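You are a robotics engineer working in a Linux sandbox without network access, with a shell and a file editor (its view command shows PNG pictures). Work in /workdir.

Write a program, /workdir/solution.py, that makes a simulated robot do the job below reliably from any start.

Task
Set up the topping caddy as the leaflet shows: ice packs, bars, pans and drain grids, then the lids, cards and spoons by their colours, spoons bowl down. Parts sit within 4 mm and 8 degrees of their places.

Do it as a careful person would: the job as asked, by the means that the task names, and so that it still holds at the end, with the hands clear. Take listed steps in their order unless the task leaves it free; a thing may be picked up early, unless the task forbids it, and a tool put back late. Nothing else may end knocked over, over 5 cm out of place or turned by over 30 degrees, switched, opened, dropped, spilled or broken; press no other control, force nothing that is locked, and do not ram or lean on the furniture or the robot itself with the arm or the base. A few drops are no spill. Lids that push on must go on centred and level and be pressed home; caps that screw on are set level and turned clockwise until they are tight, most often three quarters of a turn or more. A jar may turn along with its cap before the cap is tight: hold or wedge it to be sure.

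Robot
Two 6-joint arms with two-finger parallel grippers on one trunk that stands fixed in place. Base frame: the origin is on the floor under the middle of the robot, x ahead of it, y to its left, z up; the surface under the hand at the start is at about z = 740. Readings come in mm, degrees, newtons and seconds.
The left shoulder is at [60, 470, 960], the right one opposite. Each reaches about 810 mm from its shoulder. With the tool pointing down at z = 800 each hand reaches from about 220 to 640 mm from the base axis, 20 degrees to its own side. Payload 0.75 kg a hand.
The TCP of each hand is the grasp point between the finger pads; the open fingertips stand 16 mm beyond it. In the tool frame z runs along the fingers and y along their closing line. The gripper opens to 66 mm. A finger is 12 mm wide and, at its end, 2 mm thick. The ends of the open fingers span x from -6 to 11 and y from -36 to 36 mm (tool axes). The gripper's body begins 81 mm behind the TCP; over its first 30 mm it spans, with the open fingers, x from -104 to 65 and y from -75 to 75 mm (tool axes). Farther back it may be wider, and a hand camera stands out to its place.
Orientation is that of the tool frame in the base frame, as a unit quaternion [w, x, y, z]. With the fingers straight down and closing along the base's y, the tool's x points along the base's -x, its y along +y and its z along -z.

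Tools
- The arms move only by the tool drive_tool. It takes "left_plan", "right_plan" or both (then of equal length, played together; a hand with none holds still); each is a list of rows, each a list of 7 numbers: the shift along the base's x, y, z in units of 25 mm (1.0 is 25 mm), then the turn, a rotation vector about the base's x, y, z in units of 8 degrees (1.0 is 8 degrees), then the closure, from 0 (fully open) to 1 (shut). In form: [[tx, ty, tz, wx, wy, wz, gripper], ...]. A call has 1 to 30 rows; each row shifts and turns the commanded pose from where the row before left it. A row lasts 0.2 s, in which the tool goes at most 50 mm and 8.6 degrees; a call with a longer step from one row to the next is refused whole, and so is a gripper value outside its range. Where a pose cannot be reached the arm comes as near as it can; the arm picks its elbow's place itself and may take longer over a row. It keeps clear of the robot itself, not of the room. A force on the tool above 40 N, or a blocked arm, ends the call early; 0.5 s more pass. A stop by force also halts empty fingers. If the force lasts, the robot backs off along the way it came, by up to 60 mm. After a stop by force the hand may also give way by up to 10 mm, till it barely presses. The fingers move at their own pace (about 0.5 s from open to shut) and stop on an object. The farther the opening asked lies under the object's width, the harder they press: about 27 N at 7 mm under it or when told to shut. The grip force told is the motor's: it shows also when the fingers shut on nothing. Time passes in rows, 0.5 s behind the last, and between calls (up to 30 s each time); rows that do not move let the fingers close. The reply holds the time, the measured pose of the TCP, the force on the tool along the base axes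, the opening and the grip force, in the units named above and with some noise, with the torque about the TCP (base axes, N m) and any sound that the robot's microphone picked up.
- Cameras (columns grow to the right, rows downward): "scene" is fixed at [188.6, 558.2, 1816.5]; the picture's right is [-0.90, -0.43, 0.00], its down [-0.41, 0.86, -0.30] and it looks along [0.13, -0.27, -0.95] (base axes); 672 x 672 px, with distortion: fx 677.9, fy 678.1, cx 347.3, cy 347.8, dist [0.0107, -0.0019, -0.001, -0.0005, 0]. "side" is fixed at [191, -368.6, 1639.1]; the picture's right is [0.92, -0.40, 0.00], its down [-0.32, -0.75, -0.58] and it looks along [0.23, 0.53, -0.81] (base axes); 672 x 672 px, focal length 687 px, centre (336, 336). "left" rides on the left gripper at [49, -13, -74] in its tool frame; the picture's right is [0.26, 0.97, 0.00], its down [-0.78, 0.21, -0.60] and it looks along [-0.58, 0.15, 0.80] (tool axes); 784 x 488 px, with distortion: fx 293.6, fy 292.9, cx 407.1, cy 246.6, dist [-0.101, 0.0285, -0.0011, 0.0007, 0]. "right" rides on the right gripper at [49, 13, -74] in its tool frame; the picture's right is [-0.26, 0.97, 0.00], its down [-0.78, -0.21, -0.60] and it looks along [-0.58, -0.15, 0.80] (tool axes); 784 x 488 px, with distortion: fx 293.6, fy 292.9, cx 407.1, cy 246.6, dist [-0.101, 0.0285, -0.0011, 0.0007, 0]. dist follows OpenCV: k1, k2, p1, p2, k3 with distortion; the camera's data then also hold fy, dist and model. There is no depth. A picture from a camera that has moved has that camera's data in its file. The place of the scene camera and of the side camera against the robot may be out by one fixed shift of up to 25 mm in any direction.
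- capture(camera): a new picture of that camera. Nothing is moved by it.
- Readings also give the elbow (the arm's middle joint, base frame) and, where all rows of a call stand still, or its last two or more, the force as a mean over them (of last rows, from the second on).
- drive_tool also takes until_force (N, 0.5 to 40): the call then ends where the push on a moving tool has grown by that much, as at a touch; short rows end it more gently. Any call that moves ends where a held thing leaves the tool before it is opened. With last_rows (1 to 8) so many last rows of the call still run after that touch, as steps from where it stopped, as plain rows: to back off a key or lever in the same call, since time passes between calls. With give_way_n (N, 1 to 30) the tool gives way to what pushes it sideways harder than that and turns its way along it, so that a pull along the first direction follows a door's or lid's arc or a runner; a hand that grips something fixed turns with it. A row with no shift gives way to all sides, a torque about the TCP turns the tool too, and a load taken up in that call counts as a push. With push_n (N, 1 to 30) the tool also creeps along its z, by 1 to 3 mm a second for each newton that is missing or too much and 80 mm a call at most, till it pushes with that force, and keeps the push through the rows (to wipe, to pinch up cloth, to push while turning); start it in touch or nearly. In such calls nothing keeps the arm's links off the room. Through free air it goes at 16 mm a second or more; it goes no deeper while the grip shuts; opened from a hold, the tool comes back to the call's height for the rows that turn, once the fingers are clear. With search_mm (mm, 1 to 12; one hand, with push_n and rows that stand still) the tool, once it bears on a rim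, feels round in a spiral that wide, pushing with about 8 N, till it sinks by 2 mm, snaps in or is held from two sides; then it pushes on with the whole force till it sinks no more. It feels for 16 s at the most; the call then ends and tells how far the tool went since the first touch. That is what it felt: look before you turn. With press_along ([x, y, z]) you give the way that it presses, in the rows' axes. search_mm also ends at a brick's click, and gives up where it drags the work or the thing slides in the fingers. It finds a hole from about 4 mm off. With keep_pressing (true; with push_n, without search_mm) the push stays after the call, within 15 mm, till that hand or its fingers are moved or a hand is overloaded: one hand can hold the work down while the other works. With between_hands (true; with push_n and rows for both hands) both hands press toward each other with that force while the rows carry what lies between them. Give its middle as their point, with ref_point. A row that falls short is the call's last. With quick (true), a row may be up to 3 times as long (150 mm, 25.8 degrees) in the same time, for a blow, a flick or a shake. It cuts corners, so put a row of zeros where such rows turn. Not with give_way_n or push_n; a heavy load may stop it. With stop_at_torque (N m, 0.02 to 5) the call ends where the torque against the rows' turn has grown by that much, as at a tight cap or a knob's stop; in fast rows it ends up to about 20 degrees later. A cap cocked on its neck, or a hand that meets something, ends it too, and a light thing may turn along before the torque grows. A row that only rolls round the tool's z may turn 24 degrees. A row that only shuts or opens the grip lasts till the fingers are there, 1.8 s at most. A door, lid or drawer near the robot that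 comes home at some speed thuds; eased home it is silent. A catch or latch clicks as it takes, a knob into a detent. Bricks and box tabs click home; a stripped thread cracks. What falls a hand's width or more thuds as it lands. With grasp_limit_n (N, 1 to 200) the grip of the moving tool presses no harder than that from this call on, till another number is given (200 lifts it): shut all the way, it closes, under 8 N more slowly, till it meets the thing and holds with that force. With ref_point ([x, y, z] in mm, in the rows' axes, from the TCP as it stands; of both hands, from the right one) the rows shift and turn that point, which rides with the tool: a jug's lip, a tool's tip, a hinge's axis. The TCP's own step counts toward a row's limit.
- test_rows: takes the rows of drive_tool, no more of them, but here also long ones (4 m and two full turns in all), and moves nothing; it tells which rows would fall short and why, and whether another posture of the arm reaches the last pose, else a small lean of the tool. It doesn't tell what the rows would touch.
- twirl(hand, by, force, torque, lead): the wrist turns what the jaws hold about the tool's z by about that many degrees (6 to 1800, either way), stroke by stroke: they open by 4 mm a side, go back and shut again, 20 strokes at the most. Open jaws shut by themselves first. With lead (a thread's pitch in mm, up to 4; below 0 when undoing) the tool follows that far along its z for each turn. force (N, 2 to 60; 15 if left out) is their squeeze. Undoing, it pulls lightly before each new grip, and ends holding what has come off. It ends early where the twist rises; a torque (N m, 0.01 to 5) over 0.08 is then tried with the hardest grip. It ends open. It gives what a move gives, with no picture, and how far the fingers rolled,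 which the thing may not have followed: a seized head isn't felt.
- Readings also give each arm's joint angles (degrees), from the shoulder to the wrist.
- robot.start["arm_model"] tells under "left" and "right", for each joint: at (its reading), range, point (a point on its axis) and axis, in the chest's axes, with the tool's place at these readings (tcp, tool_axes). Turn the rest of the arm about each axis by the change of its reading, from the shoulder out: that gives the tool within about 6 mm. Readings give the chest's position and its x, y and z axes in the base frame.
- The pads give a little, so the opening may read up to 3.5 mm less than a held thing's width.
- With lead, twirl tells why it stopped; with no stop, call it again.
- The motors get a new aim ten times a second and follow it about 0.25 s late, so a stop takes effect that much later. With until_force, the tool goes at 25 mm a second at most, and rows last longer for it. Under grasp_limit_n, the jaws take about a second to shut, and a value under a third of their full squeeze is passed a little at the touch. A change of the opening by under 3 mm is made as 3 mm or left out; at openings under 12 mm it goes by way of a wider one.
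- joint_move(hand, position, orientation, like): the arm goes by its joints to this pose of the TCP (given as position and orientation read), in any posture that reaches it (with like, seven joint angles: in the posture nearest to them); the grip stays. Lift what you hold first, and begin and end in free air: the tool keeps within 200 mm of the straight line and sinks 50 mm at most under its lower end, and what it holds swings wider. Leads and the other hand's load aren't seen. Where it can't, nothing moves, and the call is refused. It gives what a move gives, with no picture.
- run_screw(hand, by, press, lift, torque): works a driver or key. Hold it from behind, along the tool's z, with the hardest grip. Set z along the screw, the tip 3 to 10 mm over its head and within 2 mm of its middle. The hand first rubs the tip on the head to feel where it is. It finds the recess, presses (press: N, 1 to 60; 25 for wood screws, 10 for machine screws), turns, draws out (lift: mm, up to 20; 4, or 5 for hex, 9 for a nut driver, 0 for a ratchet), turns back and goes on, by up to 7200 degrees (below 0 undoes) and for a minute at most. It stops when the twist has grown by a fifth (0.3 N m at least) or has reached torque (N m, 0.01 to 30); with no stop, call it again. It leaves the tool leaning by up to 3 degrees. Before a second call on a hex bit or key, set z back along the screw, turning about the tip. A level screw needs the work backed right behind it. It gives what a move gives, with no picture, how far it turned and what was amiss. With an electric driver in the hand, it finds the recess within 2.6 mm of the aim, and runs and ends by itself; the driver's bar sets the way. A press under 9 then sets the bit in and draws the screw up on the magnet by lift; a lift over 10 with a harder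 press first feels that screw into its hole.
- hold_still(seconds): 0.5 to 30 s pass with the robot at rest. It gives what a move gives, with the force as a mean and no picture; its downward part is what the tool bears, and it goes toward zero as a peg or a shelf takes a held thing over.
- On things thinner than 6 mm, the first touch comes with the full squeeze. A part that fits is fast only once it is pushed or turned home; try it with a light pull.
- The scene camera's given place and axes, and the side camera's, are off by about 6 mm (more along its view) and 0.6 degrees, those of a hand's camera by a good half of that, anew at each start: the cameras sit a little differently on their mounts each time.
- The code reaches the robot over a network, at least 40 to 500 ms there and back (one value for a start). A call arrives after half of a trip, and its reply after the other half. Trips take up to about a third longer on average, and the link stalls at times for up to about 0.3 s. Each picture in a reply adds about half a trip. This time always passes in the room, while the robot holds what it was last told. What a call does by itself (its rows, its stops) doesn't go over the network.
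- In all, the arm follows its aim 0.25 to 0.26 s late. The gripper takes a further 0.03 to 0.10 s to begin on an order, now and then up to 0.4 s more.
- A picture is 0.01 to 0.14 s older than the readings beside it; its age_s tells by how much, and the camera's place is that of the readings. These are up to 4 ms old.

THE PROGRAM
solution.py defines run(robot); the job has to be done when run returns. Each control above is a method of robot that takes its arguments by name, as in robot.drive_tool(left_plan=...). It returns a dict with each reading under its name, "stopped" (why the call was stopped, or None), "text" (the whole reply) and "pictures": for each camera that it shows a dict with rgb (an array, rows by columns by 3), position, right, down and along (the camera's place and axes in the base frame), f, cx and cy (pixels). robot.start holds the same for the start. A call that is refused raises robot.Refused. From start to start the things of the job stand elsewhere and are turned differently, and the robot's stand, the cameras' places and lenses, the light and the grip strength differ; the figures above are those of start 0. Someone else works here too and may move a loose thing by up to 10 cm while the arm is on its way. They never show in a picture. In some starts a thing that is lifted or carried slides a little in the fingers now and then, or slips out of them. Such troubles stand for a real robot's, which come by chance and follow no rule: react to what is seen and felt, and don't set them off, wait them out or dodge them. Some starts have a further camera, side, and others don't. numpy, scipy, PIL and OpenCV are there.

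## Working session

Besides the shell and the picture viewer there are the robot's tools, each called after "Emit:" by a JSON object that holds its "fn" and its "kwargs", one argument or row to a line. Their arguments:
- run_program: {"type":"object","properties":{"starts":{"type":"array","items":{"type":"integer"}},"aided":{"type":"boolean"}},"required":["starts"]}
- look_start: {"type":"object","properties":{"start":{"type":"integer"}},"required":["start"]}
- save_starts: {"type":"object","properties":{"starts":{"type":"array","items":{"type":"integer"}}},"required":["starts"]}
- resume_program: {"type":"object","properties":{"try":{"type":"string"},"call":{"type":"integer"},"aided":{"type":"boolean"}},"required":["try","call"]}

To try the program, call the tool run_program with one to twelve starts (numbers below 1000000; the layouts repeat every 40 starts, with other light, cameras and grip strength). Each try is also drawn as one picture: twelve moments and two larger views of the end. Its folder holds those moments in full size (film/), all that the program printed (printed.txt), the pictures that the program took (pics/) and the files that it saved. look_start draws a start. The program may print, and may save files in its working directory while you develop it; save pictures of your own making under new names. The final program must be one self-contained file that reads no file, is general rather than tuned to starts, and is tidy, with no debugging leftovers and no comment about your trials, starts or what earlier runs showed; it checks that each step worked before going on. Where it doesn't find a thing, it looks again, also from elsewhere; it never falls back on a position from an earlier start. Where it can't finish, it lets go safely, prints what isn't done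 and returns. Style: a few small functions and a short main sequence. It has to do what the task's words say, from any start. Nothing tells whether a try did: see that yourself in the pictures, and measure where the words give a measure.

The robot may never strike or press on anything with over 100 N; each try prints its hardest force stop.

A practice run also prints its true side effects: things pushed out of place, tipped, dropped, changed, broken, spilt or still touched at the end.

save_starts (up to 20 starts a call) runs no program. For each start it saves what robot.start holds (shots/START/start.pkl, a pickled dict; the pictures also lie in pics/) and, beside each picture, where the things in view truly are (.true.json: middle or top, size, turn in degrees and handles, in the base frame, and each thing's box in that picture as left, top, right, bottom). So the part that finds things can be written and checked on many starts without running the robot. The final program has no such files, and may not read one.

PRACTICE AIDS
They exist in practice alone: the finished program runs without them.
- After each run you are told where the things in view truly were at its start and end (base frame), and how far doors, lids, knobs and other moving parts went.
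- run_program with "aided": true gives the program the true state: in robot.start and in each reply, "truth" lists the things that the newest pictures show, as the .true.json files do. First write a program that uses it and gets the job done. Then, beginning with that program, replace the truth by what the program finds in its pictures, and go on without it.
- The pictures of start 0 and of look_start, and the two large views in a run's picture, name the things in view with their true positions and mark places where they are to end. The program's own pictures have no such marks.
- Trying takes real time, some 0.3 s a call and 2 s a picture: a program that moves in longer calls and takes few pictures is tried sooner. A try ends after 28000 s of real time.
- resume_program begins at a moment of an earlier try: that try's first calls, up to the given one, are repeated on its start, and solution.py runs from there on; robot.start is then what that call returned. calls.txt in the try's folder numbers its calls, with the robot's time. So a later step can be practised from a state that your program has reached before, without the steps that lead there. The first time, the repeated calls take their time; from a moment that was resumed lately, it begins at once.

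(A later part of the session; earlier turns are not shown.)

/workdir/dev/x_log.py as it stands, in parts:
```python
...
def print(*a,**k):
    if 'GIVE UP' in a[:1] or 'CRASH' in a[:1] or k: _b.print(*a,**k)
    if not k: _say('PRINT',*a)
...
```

Emit:
{"fn": "run_program", "kwargs": {
  "starts": [0,2,5,6,11,12],
  "aided": true
}}

```text
start 0: the program ran to its end; ended at 1444 s after 722 calls; force stops 0; side effects: none; picture: runs/023_start0/film.png
truly, at the start (base frame, mm): topping caddy middle [416.0, 248.0, 775.0], turned -22.0 degrees; ice pack middle [512.0, 42.0, 754.0], turned -93.0 degrees; pan bar middle [362.0, -138.0, 756.0], turned -90.0 degrees; ice pack middle [512.0, -36.0, 754.0], turned -87.0 degrees; pan bar middle [362.0, -174.0, 756.0], turned -90.0 degrees; topping pan middle [352.0, 660.0, 769.0], turned -90.0 degrees; drain grid middle [357.0, 44.0, 758.0], turned -90.0 degrees; yellow pan lid middle [493.0, 566.0, 758.0], turned -90.0 degrees; cheese card middle [584.0, 479.0, 764.0], turned -90.0 degrees; yellow topping spoon middle [530.0, -134.0, 753.0], turned 90.0 degrees; topping pan middle [352.0, 566.0, 769.0], turned -90.0 degrees; drain grid middle [357.0, -22.0, 758.0], turned -90.0 degrees; green pan lid middle [494.0, 472.0, 758.0], turned -90.0 degrees; chives card middle [583.0, 655.0, 764.0], turned -90.0 degrees; green topping spoon middle [530.0, -172.0, 753.0], turned 90.0 degrees; topping pan middle [353.0, 472.0, 769.0], turned -90.0 degrees
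truly, at the end (base frame, mm): topping caddy middle [416.0, 248.0, 775.0], turned -22.0 degrees; ice pack middle [512.0, 42.0, 754.0], turned -93.0 degrees; pan bar middle [384.0, 270.0, 804.0], turned -23.0 degrees; ice pack middle [512.0, -36.0, 754.0], turned -87.0 degrees; pan bar middle [454.0, 240.0, 804.0], turned -22.0 degrees; topping pan middle [352.0, 660.0, 769.0], turned -90.0 degrees; drain grid middle [359.0, 46.0, 758.0], turned -91.0 degrees; yellow pan lid middle [493.0, 566.0, 758.0], turned -90.0 degrees; cheese card middle [312.0, 195.0, 772.0], turned 158.0 degrees; yellow topping spoon middle [344.0, 366.0, 793.0], turned -22.0 degrees; topping pan middle [352.0, 566.0, 769.0], turned -90.0 degrees; drain grid middle [357.0, -22.0, 758.0], turned -90.0 degrees; green pan lid middle [420.0, 257.0, 832.0], turned 158.0 degrees; chives card middle [583.0, 655.0, 764.0], turned -90.0 degrees; green topping spoon middle [530.0, -172.0, 753.0], turned 90.0 degrees; topping pan middle [420.0, 256.0, 799.0], turned -22.0 degrees
GIVE UP the yellow spoon is not in its place

start 2: the program ran to its end; ended at 1153 s after 501 calls; force stops 0; side effects: caddy spoon cheese on the floor; picture: runs/023_start2/film.png
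truly, at the start (base frame, mm): topping caddy middle [465.0, 78.0, 775.0], turned -164.0 degrees; ice pack middle [562.0, -139.0, 754.0], turned -91.0 degrees; pan bar middle [420.0, -325.0, 756.0], turned -88.0 degrees; ice pack middle [565.0, -217.0, 754.0], turned -85.0 degrees; pan bar middle [421.0, -361.0, 756.0], turned -88.0 degrees; topping pan middle [408.0, 459.0, 769.0], turned -90.0 degrees; drain grid middle [407.0, -143.0, 758.0], turned -88.0 degrees; yellow pan lid middle [549.0, 365.0, 758.0], turned -90.0 degrees; cheese card middle [639.0, 277.0, 764.0], turned -90.0 degrees; yellow topping spoon middle [587.0, -314.0, 753.0], turned 92.0 degrees; topping pan middle [408.0, 365.0, 769.0], turned -90.0 degrees; drain grid middle [410.0, -209.0, 758.0], turned -88.0 degrees; green pan lid middle [549.0, 271.0, 758.0], turned -90.0 degrees; chives card middle [639.0, 453.0, 764.0], turned -90.0 degrees; green topping spoon middle [588.0, -352.0, 753.0], turned 92.0 degrees; topping pan middle [408.0, 271.0, 769.0], turned -90.0 degrees
truly, at the end (base frame, mm): topping caddy middle [463.0, 78.0, 775.0], turned -164.0 degrees; ice pack middle [562.0, -139.0, 754.0], turned -91.0 degrees; pan bar middle [501.0, 82.0, 804.0], turned -164.0 degrees; ice pack middle [565.0, -217.0, 754.0], turned -85.0 degrees; pan bar middle [428.0, 61.0, 804.0], turned -164.0 degrees; topping pan middle [408.0, 459.0, 769.0], turned -90.0 degrees; drain grid middle [407.0, -143.0, 758.0], turned -88.0 degrees; yellow pan lid middle [549.0, 365.0, 758.0], turned -90.0 degrees; cheese card middle [510.0, 185.0, 772.0], turned 17.0 degrees; yellow topping spoon middle [242.0, 217.0, 3.0], turned -99.0 degrees; topping pan middle [408.0, 365.0, 769.0], turned -90.0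 degrees; drain grid middle [410.0, -209.0, 758.0], turned -88.0 degrees; green pan lid middle [466.0, 70.0, 832.0], turned -163.0 degrees; chives card middle [639.0, 453.0, 764.0], turned -90.0 degrees; green topping spoon middle [588.0, -352.0, 753.0], turned 92.0 degrees; topping pan middle [465.0, 71.0, 799.0], turned 17.0 degrees
GIVE UP the yellow spoon is not in its place

start 5: the program ran to its end; ended at 1385 s after 579 calls; force stops 0; side effects: none; picture: runs/023_start5/film.png
truly, at the start (base frame, mm): topping caddy middle [507.0, 225.0, 775.0], turned -85.0 degrees; ice pack middle [570.0, -3.0, 754.0], turned -96.0 degrees; pan bar middle [411.0, -174.0, 756.0], turned -93.0 degrees; ice pack middle [566.0, -81.0, 754.0], turned -90.0 degrees; pan bar middle [409.0, -210.0, 756.0], turned -93.0 degrees; topping pan middle [408.0, 609.0, 769.0], turned -90.0 degrees; drain grid middle [416.0, 8.0, 758.0], turned -93.0 degrees; yellow pan lid middle [549.0, 515.0, 758.0], turned -90.0 degrees; cheese card middle [639.0, 427.0, 764.0], turned -90.0 degrees; yellow topping spoon middle [578.0, -180.0, 753.0], turned 87.0 degrees; topping pan middle [408.0, 515.0, 769.0], turned -90.0 degrees; drain grid middle [412.0, -58.0, 758.0], turned -93.0 degrees; green pan lid middle [549.0, 421.0, 758.0], turned -90.0 degrees; chives card middle [639.0, 603.0, 764.0], turned -90.0 degrees; green topping spoon middle [576.0, -218.0, 753.0], turned 87.0 degrees; topping pan middle [408.0, 421.0, 769.0], turned -90.0 degrees
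truly, at the end (base frame, mm): topping caddy middle [507.0, 226.0, 775.0], turned -85.0 degrees; ice pack middle [570.0, -3.0, 754.0], turned -96.0 degrees; pan bar middle [510.0, 265.0, 804.0], turned 95.0 degrees; ice pack middle [566.0, -81.0, 754.0], turned -90.0 degrees; pan bar middle [380.0, -46.0, 759.0], turned 30.0 degrees; topping pan middle [409.0, 609.0, 769.0], turned -90.0 degrees; drain grid middle [416.0, 9.0, 758.0], turned -93.0 degrees; yellow pan lid middle [550.0, 515.0, 758.0], turned -90.0 degrees; cheese card middle [411.0, 292.0, 772.0], turned 96.0 degrees; yellow topping spoon middle [692.0, 282.0, 743.0], turned -123.0 degrees; topping pan middle [409.0, 515.0, 769.0], turned -90.0 degrees; drain grid middle [412.0, -57.0, 758.0], turned -93.0 degrees; green pan lid middle [516.0, 227.0, 832.0], turned -84.0 degrees; chives card middle [640.0, 604.0, 764.0], turned -90.0 degrees; green topping spoon middle [576.0, -218.0, 753.0], turned 87.0 degrees; topping pan middle [515.0, 226.0, 799.0], turned 96.0 degrees
GIVE UP the bar is not in its place
GIVE UP the yellow spoon is not in its place

start 6: the program ran to its end; ended at 1427 s after 706 calls; force stops 0; side effects: none; picture: runs/023_start6/film.png
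truly, at the start (base frame, mm): topping caddy middle [468.0, 129.0, 775.0], turned 83.0 degrees; ice pack middle [580.0, -107.0, 754.0], turned -93.0 degrees; pan bar middle [429.0, -286.0, 756.0], turned -90.0 degrees; ice pack middle [580.0, -185.0, 754.0], turned -87.0 degrees; pan bar middle [429.0, -322.0, 756.0], turned -90.0 degrees; topping pan middle [408.0, 509.0, 769.0], turned -90.0 degrees; drain grid middle [425.0, -104.0, 758.0], turned -90.0 degrees; yellow pan lid middle [549.0, 415.0, 758.0], turned -90.0 degrees; cheese card middle [639.0, 327.0, 764.0], turned -90.0 degrees; yellow topping spoon middle [597.0, -283.0, 753.0], turned 90.0 degrees; topping pan middle [408.0, 415.0, 769.0], turned -90.0 degrees; drain grid middle [425.0, -170.0, 758.0], turned -90.0 degrees; green pan lid middle [549.0, 321.0, 758.0], turned -90.0 degrees; chives card middle [639.0, 503.0, 764.0], turned -90.0 degrees; green topping spoon middle [596.0, -321.0, 753.0], turned 90.0 degrees; topping pan middle [408.0, 321.0, 769.0], turned -90.0 degrees
truly, at the end (base frame, mm): topping caddy middle [465.0, 131.0, 775.0], turned 82.0 degrees; ice pack middle [580.0, -107.0, 754.0], turned -93.0 degrees; pan bar middle [454.0, 94.0, 804.0], turned 82.0 degrees; ice pack middle [580.0, -185.0, 754.0], turned -87.0 degrees; pan bar middle [464.0, 170.0, 804.0], turned 82.0 degrees; topping pan middle [408.0, 509.0, 769.0], turned -90.0 degrees; drain grid middle [425.0, -103.0, 758.0], turned -90.0 degrees; yellow pan lid middle [549.0, 415.0, 758.0], turned -90.0 degrees; cheese card middle [639.0, 327.0, 764.0], turned -90.0 degrees; yellow topping spoon middle [370.0, 68.0, 814.0], turned 85.0 degrees; topping pan middle [408.0, 415.0, 769.0], turned -90.0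 degrees; drain grid middle [425.0, -170.0, 758.0], turned -90.0 degrees; green pan lid middle [460.0, 132.0, 832.0], turned -99.0 degrees; chives card middle [639.0, 503.0, 764.0], turned -90.0 degrees; green topping spoon middle [596.0, -321.0, 753.0], turned 90.0 degrees; topping pan middle [460.0, 133.0, 799.0], turned -98.0 degrees
GIVE UP the yellow card is not in its place
GIVE UP the yellow spoon is not in its place

start 11: the program ran to its end; ended at 1148 s after 560 calls; force stops 0; side effects: none; picture: runs/023_start11/film.png
truly, at the start (base frame, mm): topping caddy middle [465.0, 162.0, 775.0], turned -101.0 degrees; ice pack middle [527.0, -64.0, 754.0], turned -94.0 degrees; pan bar middle [373.0, -240.0, 756.0], turned -91.0 degrees; ice pack middle [525.0, -142.0, 754.0], turned -88.0 degrees; pan bar middle [372.0, -276.0, 756.0], turned -91.0 degrees; topping pan middle [358.0, 559.0, 769.0], turned -90.0 degrees; drain grid middle [372.0, -58.0, 758.0], turned -91.0 degrees; yellow pan lid middle [499.0, 465.0, 758.0], turned -90.0 degrees; cheese card middle [589.0, 377.0, 764.0], turned -90.0 degrees; yellow topping spoon middle [541.0, -240.0, 753.0], turned 89.0 degrees; topping pan middle [358.0, 465.0, 769.0], turned -90.0 degrees; drain grid middle [371.0, -124.0, 758.0], turned -91.0 degrees; green pan lid middle [499.0, 371.0, 758.0], turned -90.0 degrees; chives card middle [589.0, 553.0, 764.0], turned -90.0 degrees; green topping spoon middle [540.0, -278.0, 753.0], turned 89.0 degrees; topping pan middle [358.0, 371.0, 769.0], turned -90.0 degrees
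truly, at the end (base frame, mm): topping caddy middle [464.0, 163.0, 775.0], turned -101.0 degrees; ice pack middle [527.0, -64.0, 754.0], turned -94.0 degrees; pan bar middle [479.0, 199.0, 804.0], turned 79.0 degrees; ice pack middle [525.0, -142.0, 754.0], turned -88.0 degrees; pan bar middle [464.0, 124.0, 804.0], turned -101.0 degrees; topping pan middle [357.0, 559.0, 769.0], turned -90.0 degrees; drain grid middle [372.0, -58.0, 758.0], turned -91.0 degrees; yellow pan lid middle [498.0, 465.0, 758.0], turned -90.0 degrees; cheese card middle [391.0, 254.0, 772.0], turned 79.0 degrees; yellow topping spoon middle [635.0, 170.0, 744.0], turned 144.0 degrees; topping pan middle [357.0, 465.0, 769.0], turned -90.0 degrees; drain grid middle [371.0, -124.0, 758.0], turned -91.0 degrees; green pan lid middle [470.0, 162.0, 832.0], turned -102.0 degrees; chives card middle [588.0, 552.0, 764.0], turned -90.0 degrees; green topping spoon middle [540.0, -278.0, 753.0], turned 89.0 degrees; topping pan middle [470.0, 162.0, 799.0], turned -101.0 degrees
GIVE UP the yellow spoon is not in its place

start 12: the program ran to its end; ended at 1631 s after 768 calls; force stops 0; side effects: caddy pan on the floor; picture: runs/023_start12/film.png
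truly, at the start (base frame, mm): topping caddy middle [498.0, 107.0, 775.0], turned -78.0 degrees; ice pack middle [559.0, -106.0, 754.0], turned -92.0 degrees; pan bar middle [413.0, -290.0, 756.0], turned -89.0 degrees; ice pack middle [561.0, -184.0, 754.0], turned -86.0 degrees; pan bar middle [414.0, -326.0, 756.0], turned -89.0 degrees; topping pan middle [408.0, 509.0, 769.0], turned -90.0 degrees; drain grid middle [404.0, -108.0, 758.0], turned -89.0 degrees; yellow pan lid middle [549.0, 415.0, 758.0], turned -90.0 degrees; cheese card middle [639.0, 327.0, 764.0], turned -90.0 degrees; yellow topping spoon middle [580.0, -282.0, 753.0], turned 91.0 degrees; topping pan middle [408.0, 415.0, 769.0], turned -90.0 degrees; drain grid middle [405.0, -174.0, 758.0], turned -89.0 degrees; green pan lid middle [549.0, 321.0, 758.0], turned -90.0 degrees; chives card middle [639.0, 503.0, 764.0], turned -90.0 degrees; green topping spoon middle [581.0, -320.0, 753.0], turned 91.0 degrees; topping pan middle [408.0, 321.0, 769.0], turned -90.0 degrees
truly, at the end (base frame, mm): topping caddy middle [498.0, 107.0, 775.0], turned -78.0 degrees; ice pack middle [559.0, -106.0, 754.0], turned -92.0 degrees; pan bar middle [497.0, 146.0, 804.0], turned 102.0 degrees; ice pack middle [561.0, -184.0, 754.0], turned -86.0 degrees; pan bar middle [513.0, 72.0, 804.0], turned 102.0 degrees; topping pan middle [410.0, 508.0, 769.0], turned -90.0 degrees; drain grid middle [404.0, -108.0, 758.0], turned -89.0 degrees; yellow pan lid middle [550.0, 415.0, 758.0], turned -90.0 degrees; cheese card middle [394.0, 164.0, 772.0], turned 102.0 degrees; yellow topping spoon middle [628.0, 244.0, 743.0], turned -110.0 degrees; topping pan middle [410.0, 414.0, 769.0], turned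 -90.0 degrees; drain grid middle [405.0, -174.0, 758.0], turned -89.0 degrees; green pan lid middle [493.0, 184.0, 821.0], turned -78.0 degrees; chives card middle [641.0, 503.0, 764.0], turned -90.0 degrees; green topping spoon middle [581.0, -320.0, 753.0], turned 91.0 degrees; topping pan middle [554.0, 317.0, 25.0], turned -102.0 degrees
GIVE UP the pan is not in its place
GIVE UP the green lid is not in its place
GIVE UP the yellow spoon is not in its place
```

```bash
cd /workdir; cat > dev/tr.py <<'E'
import sys,glob,collections
R=collections.defaultdict(list)
for f in sorted(glob.glob(f'/workdir/runs/{sys.argv[1]}_start*/log.txt')):
    for l in open(f):
        if ' TRIAL ' in l:
            w=l.split(' TRIAL ')[1].split(); z=float(w[9]); inn=z<2.6
            R[w[0],w[1],w[2]].append(('+' if inn else '-')+('' if inn==bool(int(w[3])) else '?')+('' if inn else '(%s %s,%s>%s,%s,%s)'%(f.split('start')[1].split('/')[0],w[5],w[6],w[7],w[8],w[9])))
for k in sorted(R): print(*k,' '.join(R[k]))
E
python dev/tr.py 023
```

```text
bar 0 0 -?(0 -0.0,0.0>1.2,-1.4,6.0) + + + + + + -(2 -0.0,-0.0>0.2,2.8,6.0) + + -(6 -0.0,-0.0>0.3,-3.6,6.0) -(6 0.0,0.0>-0.9,-3.4,6.0)
bar 0 2.5 -(0 -0.0,-0.0>1.6,3.1,6.0) + + +? + +
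bar 1.3 2.5 + + + -(2 -1.3,-0.1>-0.5,4.0,6.0) + +
bar 1.3 3.5 -(0 -1.1,0.6>0.6,2.7,6.0) + -(12 -0.3,1.3>0.3,3.1,6.0) -(2 -1.1,0.6>0.1,5.9,6.0) + +
bar 2 2.5 -(0 -0.6,-1.9>1.4,0.9,6.0) -(11 -0.6,-1.9>2.7,1.4,12.0) -(12 -0.4,2.0>0.9,6.0,18.0) + + -(6 2.0,0.4>0.8,-1.1,6.0)
bar 2 3.5 -(0 1.4,1.4>1.2,4.0,6.0) + + -?(2 1.4,1.4>3.4,10.2,4.0) + -(6 1.2,-1.6>-1.9,-3.5,7.0)
bar 2.6 3.5 -(0 1.6,-2.0>6.4,1.8,12.0) + -(12 2.0,-1.6>4.2,2.2,15.0) -(2 1.6,-2.0>-0.9,-1.1,16.0) + -(6 2.6,0.0>1.7,0.0,6.0)
card 0 0 + + -(11 -0.0,-0.0>1.4,1.3,13.0) + + + + + + +
card 0 2.5 + + + + +
card 1.3 2.5 + -(11 0.4,1.2>1.0,3.2,14.0) + + +
card 1.3 3.5 -(0 -1.3,-0.0>0.7,0.4,6.0) + + + +
card 2 2.5 + -(11 0.9,-1.8>2.8,-0.5,12.0) + + +
card 2 3.5 + -(11 -1.7,1.0>0.6,0.1,6.0) -(12 1.4,1.4>1.4,2.7,14.0) -(2 -0.4,-2.0>0.6,0.4,12.0) -(5 -0.8,1.9>3.0,0.1,6.0)
card 2.6 3.5 + + + -(2 2.6,0.1>2.8,0.8,12.0) -(5 2.6,-0.4>8.1,1.7,14.0)
lid 0 0 + + + + + + + + + + + +
lid 0 2.5 + + + + + +
lid 1.3 2.5 + + + + + +
lid 1.3 3.5 + + + + + +
lid 2 2.5 -(0 0.4,2.0>2.4,5.8,4.5) + + + -(5 1.6,-1.2>3.9,2.7,6.5) +
lid 2 3.5 + + + + + +
lid 2.6 3.5 -(0 -2.5,-0.8>-1.5,2.1,5.5) + + -(2 -1.0,2.4>-1.5,5.9,4.5) + -(6 -2.5,-0.8>-0.1,-6.0,4.5)
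spoon 0 0 + -(0 -0.0,0.0>-13.0,0.5,50.5) + + + -(12 -0.0,-0.0>-9.6,11.7,57.5) + -(5 -0.0,0.0>-7.3,-0.5,56.5) + +
spoon 0 2.5 -(0 0.0,0.0>-5.4,0.3,55.5) -(11 -0.0,0.0>0.7,-3.0,59.5) -(12 0.0,-0.0>-6.0,-0.3,55.5) -(5 0.0,-0.0>-9.2,0.6,56.5) +
spoon 1.3 2.5 -(0 1.0,-0.8>-6.0,-1.0,55.5) -(11 0.4,-1.3>-0.6,-1.3,56.5) -(12 -1.3,0.0>-6.3,2.9,56.5) -(5 -0.8,-1.0>-9.4,-1.4,57.5) +
spoon 1.3 3.5 + -(11 1.3,0.3>3.1,0.5,60.5) + -(5 -1.1,0.7>-11.3,-0.2,55.5) +
spoon 2 3.5 -(0 2.0,0.1>-7.7,0.5,52.5) -(11 -1.3,-1.5>0.7,-3.0,57.5) -(12 1.6,-1.2>-23.9,26.0,48.5) -(5 0.9,-1.8>-2.7,-5.0,56.5) +
```

```bash
cd /workdir; ls; ls dev; wc -l src/*; cat src/a_geometry.py src/b_shapes.py
```

```text
dev
log.txt
pics
runs
shots
solution.py
src
start0
v
b1.pkl
b2.pkl
bs.py
build.py
cad.pkl
cad2.pkl
cad3.pkl
cal1.py
cal2.py
common.py
d8.py
ds.py
ed.py
ev.py
ev2.py
exp_head.py
fe.sh
fing.pkl
kin.py
lg.sh
lib.py
log.txt
m2.py
m_caddy.py
m_caddy2.py
m_caddy3.py
m_fing.py
m_pan.py
m_parts.py
m_spoon.py
meas.py
mv.py
o1.txt
o2.txt
obs0.pkl
obs13.pkl
obs19.pkl
obs21.pkl
obs3.pkl
obs31.pkl
obs4.pkl
obs7.pkl
ov.py
p4.py
p5.py
parts.pkl
q1.py
q2.py
q3.py
q4.py
q5.py
q6.py
q7.py
sim.py
sm.sh
src_010
src_013
src_014
src_020
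t.py
t2.py
t3.py
t4.py
tr.py
worlds.py
x_data.py
x_data2.py
x_feel.py
x_guard.py
x_lim.py
x_log.py
x_probe.py
x_probe2.py
x_probe3.py
x_probe4.py
x_probe5.py
x_probe6.py
x_probe7.py
zo.py
   75 src/a_geometry.py
  212 src/b_shapes.py
  291 src/c_vision.py
  288 src/d_arm.py
  156 src/e_table.py
  233 src/f_plan.py
  253 src/g_find.py
  160 src/h_hands.py
   68 src/i_job.py
 1736 total
"""Sets up the topping caddy: ice packs, bars, pans, drain grids, lids, cards and spoons.

Lengths are in mm and angles in degrees. A pose is a 4 x 4 matrix, in the base frame unless
its name says otherwise. Everything is found by fitting its shape to hand-camera pictures.
"""
import functools
import itertools
from dataclasses import dataclass, field, replace

import cv2
import numpy as np

TABLE = 740.0
TRAY_FLOOR = TABLE + 4
UP = np.array([0.0, 0.0, 1.0])


# ---------------------------------------------------------------- poses

def rotation(vector):
    return cv2.Rodrigues(np.radians(np.asarray(vector, float)))[0]


def pose(at=(0, 0, 0), turn=(0, 0, 0)):
    """The pose at a point, turned by a rotation vector or a rotation matrix."""
    matrix = np.eye(4)
    matrix[:3, :3] = turn if np.ndim(turn) == 2 else rotation(turn)
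    matrix[:3, 3] = at
    return matrix


def turned(x=0.0, y=0.0, z=0.0):
    return pose(turn=(x, y, z))


def raised(place, height):
    return pose((0, 0, height)) @ place


def invert(place):
    return pose(-place[:3, :3].T @ place[:3, 3], place[:3, :3].T)


def carry(place, points):
    return np.asarray(points, float) @ place[:3, :3].T + place[:3, 3]


def from_twist(vector):
    return pose(vector[:3], vector[3:])


def to_twist(place):
    return np.r_[place[:3, 3], np.degrees(cv2.Rodrigues(place[:3, :3].copy())[0].ravel())]


def offset(origin, place):
    """Shift and turn of a pose, in the axes of another."""
    return to_twist(invert(origin) @ place)


def yaw_of(place):
    return np.degrees(np.arctan2(place[1, 0], place[0, 0]))


def tilt_of(place):
    return np.degrees(np.arccos(np.clip(place[2, 2], -1, 1)))


def squared_up(axes):
    u, _, v = np.linalg.svd(np.array(axes, float).T)
    return u @ v


def unit(vectors):
    return vectors / (np.linalg.norm(vectors, axis=-1, keepdims=True) + 1e-12)


# ---------------------------------------------------------------- shapes

def box(x, y, z):
    """A box from three spans; a single number spans that far to both sides of zero."""
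    return np.array([(-s, s) if np.isscalar(s) else sorted(s) for s in (x, y, z)], float).T


def corners(block):
    return np.array(list(itertools.product(*block.T)))


def line(start, end, step=3.0):
    """Samples of a straight edge: rows of point and direction."""
    start, end = np.array(start, float), np.array(end, float)
    count = max(1, round(np.linalg.norm(end - start) / step))
    points = start + (np.arange(count)[:, None] + 0.5) / count * (end - start)
    return np.hstack([points, np.tile(unit(end - start), (count, 1))])


def rounded(x, y, z, radius, facets=5):
    """The corner points of a level rectangle with round corners."""
    points = []
    for quarter, (sx, sy) in enumerate([(1, 1), (-1, 1), (-1, -1), (1, -1)]):
        for angle in np.radians(90 * quarter + np.linspace(0, 90, facets)):
            points.append((sx * (x - radius) + radius * np.cos(angle),
                           sy * (y - radius) + radius * np.sin(angle), z))
    return np.array(points)


def ring(x, y, z, radius=0.0, step=3.0):
    points = rounded(x, y, z, radius, 4 if radius else 1)
    return np.vstack([line(a, b, step) for a, b in zip(points, np.roll(points, -1, 0))])


def walls(outer, inner, z, at=(0, 0)):
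    """The four boxes between two rectangles, each given by its half sizes."""
    sides = [box((s * inner[0], s * outer[0]), outer[1], z) for s in (-1, 1)]
    sides += [box(outer[0], (s * inner[1], s * outer[1]), z) for s in (-1, 1)]
    return [side + (*at, 0) for side in sides]


def creases(blocks, step):
    """Samples of the edges that the union of some boxes really has."""
    blocks, samples = np.array(blocks), []
    for block in blocks:
        for a, b in itertools.combinations(corners(block), 2):
            if np.count_nonzero(a - b) != 1 or np.linalg.norm(a - b) < 5:
                continue
            edge = line(a, b, step)
            u, v = 0.2 * np.eye(3)[a == b]
            around = edge[:, None, None, :3] + np.array([u + v, u - v, v - u, -u - v])[:, None]
            filled = ((around > blocks[:, 0]) & (around < blocks[:, 1])).all(3).any(2).sum(1)
            samples.append(edge[filled % 2 == 1])
    return np.vstack(samples)


@dataclass(eq=False)
class Shape:
    """A kind of thing as it lies flat: z up, y along it, the origin under its middle."""
    name: str
    blocks: list                # boxes that fill it roughly
    edges: np.ndarray = None    # grey things are known by their edges,
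    hulls: list = None          # coloured things by the outline of their convex pieces
    marks: np.ndarray = None    # the level edges, or the points in and around it, to search for
    turns: tuple = (0, 180)     # the turns about z that leave it the same

    def __post_init__(self):
        self.blocks = np.array(self.blocks)
        self.bounds = np.array([self.blocks[:, 0].min(0), self.blocks[:, 1].max(0)])


def in_and_around(inside, around):
    return np.vstack([np.c_[inside, np.full(len(inside), 1 / len(inside))],
                      np.c_[around, np.full(len(around), -1 / len(around))]])


LANES = {"yellow": -76.0, "green": 0.0, "red": 76.0}    # along the caddy, as on the leaflet


def caddy_shape():
    blocks = [box(122, (-108, 94), (0, 12)), *walls((122, 67.7), (108.2, 53.6), (0, 58))]
    for side in (-1, 1):
        blocks += [box((side * 108.2, side * 122), 67.7, (58, 70)),
                   box(122, (side * 63.6, side * 67.7), (58, 70))]
        blocks += [box(x, (side * 53.6, side * 67.7), (58, 70))
                   for x in ((-122, -44.8), (-31.2, 31.2), (44.8, 122))]
        blocks += [box(1.9, 43.5, (12, 15)) + (side * x, 0, 0) for x in (20.8, 79.6)]
    for x in LANES.values():
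        blocks += walls((17.5, 10.5), (13.5, 6.5), (10, 70), (x, 74.1))
        blocks += walls((29, 7.5), (26.2, 2.5), (10, 26), (x, -96.1))
    edges = creases(blocks, 7)
    return Shape("caddy", blocks, edges, marks=edges[edges[:, 2] > 69.9], turns=(0,))


def tray_shape():
    blocks = [box(140, 165, (0, 4)), *walls((140, 165), (134, 159), (0, 12))]
    return Shape("tray", blocks, ring(140, 165, 10, 15, 8), marks=ring(140, 165, 10, 15, 16))


def rails_shape():
    """The strips in a tray that the spoons and bars lie on."""
    blocks = [box((20, 130), (y - 2.5, y + 2.5), (4, 10)) for y in (37.5, 107.5)]
    blocks += [box((62, 128), (y - 2.5, y + 2.5), (4, 10)) for y in (-45.5, -125.5)]
    return Shape("rails", blocks, creases(blocks, 4))


def smooth_box(block, radius, corner):
    """The corner points of a box with rounded edges."""
    (x, y, z), middle = (block[1] - block[0]) / 2, block.mean(0)
    levels = [(radius * (1 - np.cos(a)), z - radius * (1 - np.sin(a))) for a in np.radians([0, 30, 60, 90])]
    return middle + np.vstack([rounded(x - inset, y - inset, side * height, corner - inset)
                               for inset, height in levels for side in (-1, 1)])


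def ice_shape():
    blocks = [box(25, 47.5, (0, 20))]
    marks = in_and_around(ring(21, 43, 14, 0, 12)[:, :3], ring(33, 55, 14, 0, 14)[:, :3])
    return Shape("ice pack", blocks, hulls=[smooth_box(blocks[0], 4, 5.5)], marks=marks)


def bar_shape():
    blocks = [box(6, 62.5, (0, 12))]
    ends = creases(blocks, 0.8)
    edges = [ends[abs(ends[:, 4]) < 0.5], *(line((x, -60, z), (x, 60, z), 4) for x in (-6, 6) for z in (0, 12))]
    marks = [line((x, -60, 12), (x, 60, 12), 6) for x in (-6, 6)] + [line((-5, y, 12), (5, y, 12), 1) for y in (-62.5, 62.5)]
    return Shape("bar", blocks, np.vstack(edges), marks=np.vstack(marks))


def pan_shape():
    blocks = [box(29.5, 51, (0, 3)), *walls((29.5, 51), (27, 48.5), (0, 39)),
              *walls((35, 57.5), (27, 48.5), (36, 39)), *walls((35, 57.5), (32.3, 54.8), (36, 50))]
    edges = [ring(35, 57.5, 50, 9), ring(32.3, 54.8, 50, 6.5), ring(27, 48.5, 39, 7),
             ring(35, 57.5, 36, 9)]
    return Shape("pan", blocks, np.vstack(edges), marks=np.vstack(edges[:3])[::3])


def grid_shape():
    blocks = [box(24.5, 46, (0, 9)), box(12, 2.5, (9, 29))]
    slots = np.vstack([line((-20, y + side, 9), (20, y + side, 9), 5)
                       for y in 8.6 * np.arange(-4.5, 5) for side in (-1.25, 1.25)])
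    plate, tab = ring(24.5, 46, 9), creases(blocks[1:], 3)
    return Shape("drain grid", blocks, np.vstack([plate, slots, tab[tab[:, 2] > 10]]),
                 marks=np.vstack([plate[::2], slots[::3]]))


def lid_shape():
    blocks = [box(31, 53.5, (0, 8)), box(35, 57.5, (8, 11)), box(6, 20, (11, 29))]
    hulls = [np.vstack([rounded(35, 57.5, z, 7.5) for z in (8, 11)]),
             np.vstack([rounded(31, 53.5, z, 6) for z in (0, 8)]), corners(blocks[2])]
    marks = in_and_around(ring(30, 52, 10, 0, 14)[:, :3], ring(41, 63, 10, 0, 16)[:, :3])
    return Shape("lid", blocks, hulls=hulls, marks=marks)


def card_shape():
    blocks = [box(25, 1.5, (0, 40))]
    inside = [(x, 0, z) for x in np.linspace(-22, 22, 7) for z in (19, 37)]
    around = [(x, 0, z) for x in (-31, 31) for z in (19, 37)] + [(x, 0, 52) for x in (-16, 0, 16)]
    around += [(x, 0, -14) for x in (-16, 0, 16)]
    return Shape("card", blocks, hulls=[corners(blocks[0])], marks=in_and_around(inside, around))


def spoon_shape():
    """The bowl lies at -y with its hollow up."""
    blocks = [box(6, (-30, 62.5), (2.5, 7.5)), box(12, (-62.5, -28), (0.5, 8.5))]
    bowl = [(11.9 * size * np.cos(a), 17.4 * size * np.sin(a) - 45.1, z)
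            for a in np.radians(np.arange(0, 360, 15)) for size, z in ((1, 8.3), (0.95, 4.5), (0.55, 0.5))]
    inside = [(0, y, 6) for y in range(-20, 60, 9)] + [(x, -46, 8) for x in (-8, -8, 8, 8)]
    around = [(x, y, 6) for x in (-12, 12) for y in range(-15, 60, 14)] + [(0, 69, 6), (0, -69, 6)]
    return Shape("spoon", blocks, hulls=[smooth_box(blocks[0], 1.5, 1.6), np.array(bowl)],
                 marks=in_and_around(inside, around), turns=(0,))


CADDY, TRAY, RAILS = caddy_shape(), tray_shape(), rails_shape()
ICE, BAR, PAN, GRID = ice_shape(), bar_shape(), pan_shape(), grid_shape()
LID, CARD, SPOON = lid_shape(), card_shape(), spoon_shape()
HOLDER = Shape("card holder", [box(20, (side * 2, side * 7.5), (0, 14)) for side in (-1, 1)])


@dataclass(eq=False)
class Thing:
    shape: Shape
    colour: str = None
    place: np.ndarray = None    # None while it is held or lost
    near: np.ndarray = None     # the point where it was last known to be
    setbacks: int = 0           # how often a step with it has gone wrong

    def __str__(self):
        return f"{self.colour or ''} {self.shape.name}".strip()


# One finger in tool axes, with y counted from its pad.
TIP = 16.0
FINGER_EDGES = [((7.5, 0, 16), (-2.3, 0, 16)), ((-2.3, 0, 16), (-25.8, 6.4, -52)),
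                ((7.25, 2.2, 16), (19.2, 26.6, -42)), ((7.5, 0, 16), (18.7, 6.2, -42)),
                ((1.85, 1.6, -4), (-18.2, 7.2, -56)), ((1.85, 1.6, -4), (9.8, 6.25, -45))]
FINGER_PIECES = [
    np.array([(7.5, 0, 16), (-2.3, 0, 16), (7.3, 2.2, 16), (-2.3, 2.2, 16), (18.7, 6.2, -42),
              (19.2, 26.6, -42), (-25.8, 6.4, -52), (-25.8, 30, -52)]),
    np.array([(14 + 13.2 * np.cos(a), y, 13.2 * np.sin(a) - 53)
              for a in np.radians(np.arange(0, 360, 30)) for y in (7, 29)]),
    np.array([(x, y, z) for x, z in ((-28, -52), (18, -52), (22, -81), (-28, -81)) for y in (6.5, 30)])]


def both_fingers(points, gap):
    return [(np.asarray(points) + (0, gap / 2, 0)) * (1, side, 1) for side in (-1, 1)]


def fingers_shape(gap):
    edges = [line(*ends, 2) for edge in FINGER_EDGES for ends in both_fingers(edge, gap)]
    return Shape("fingers", [box(1, 1, (-100, -99))], np.vstack(edges))
```

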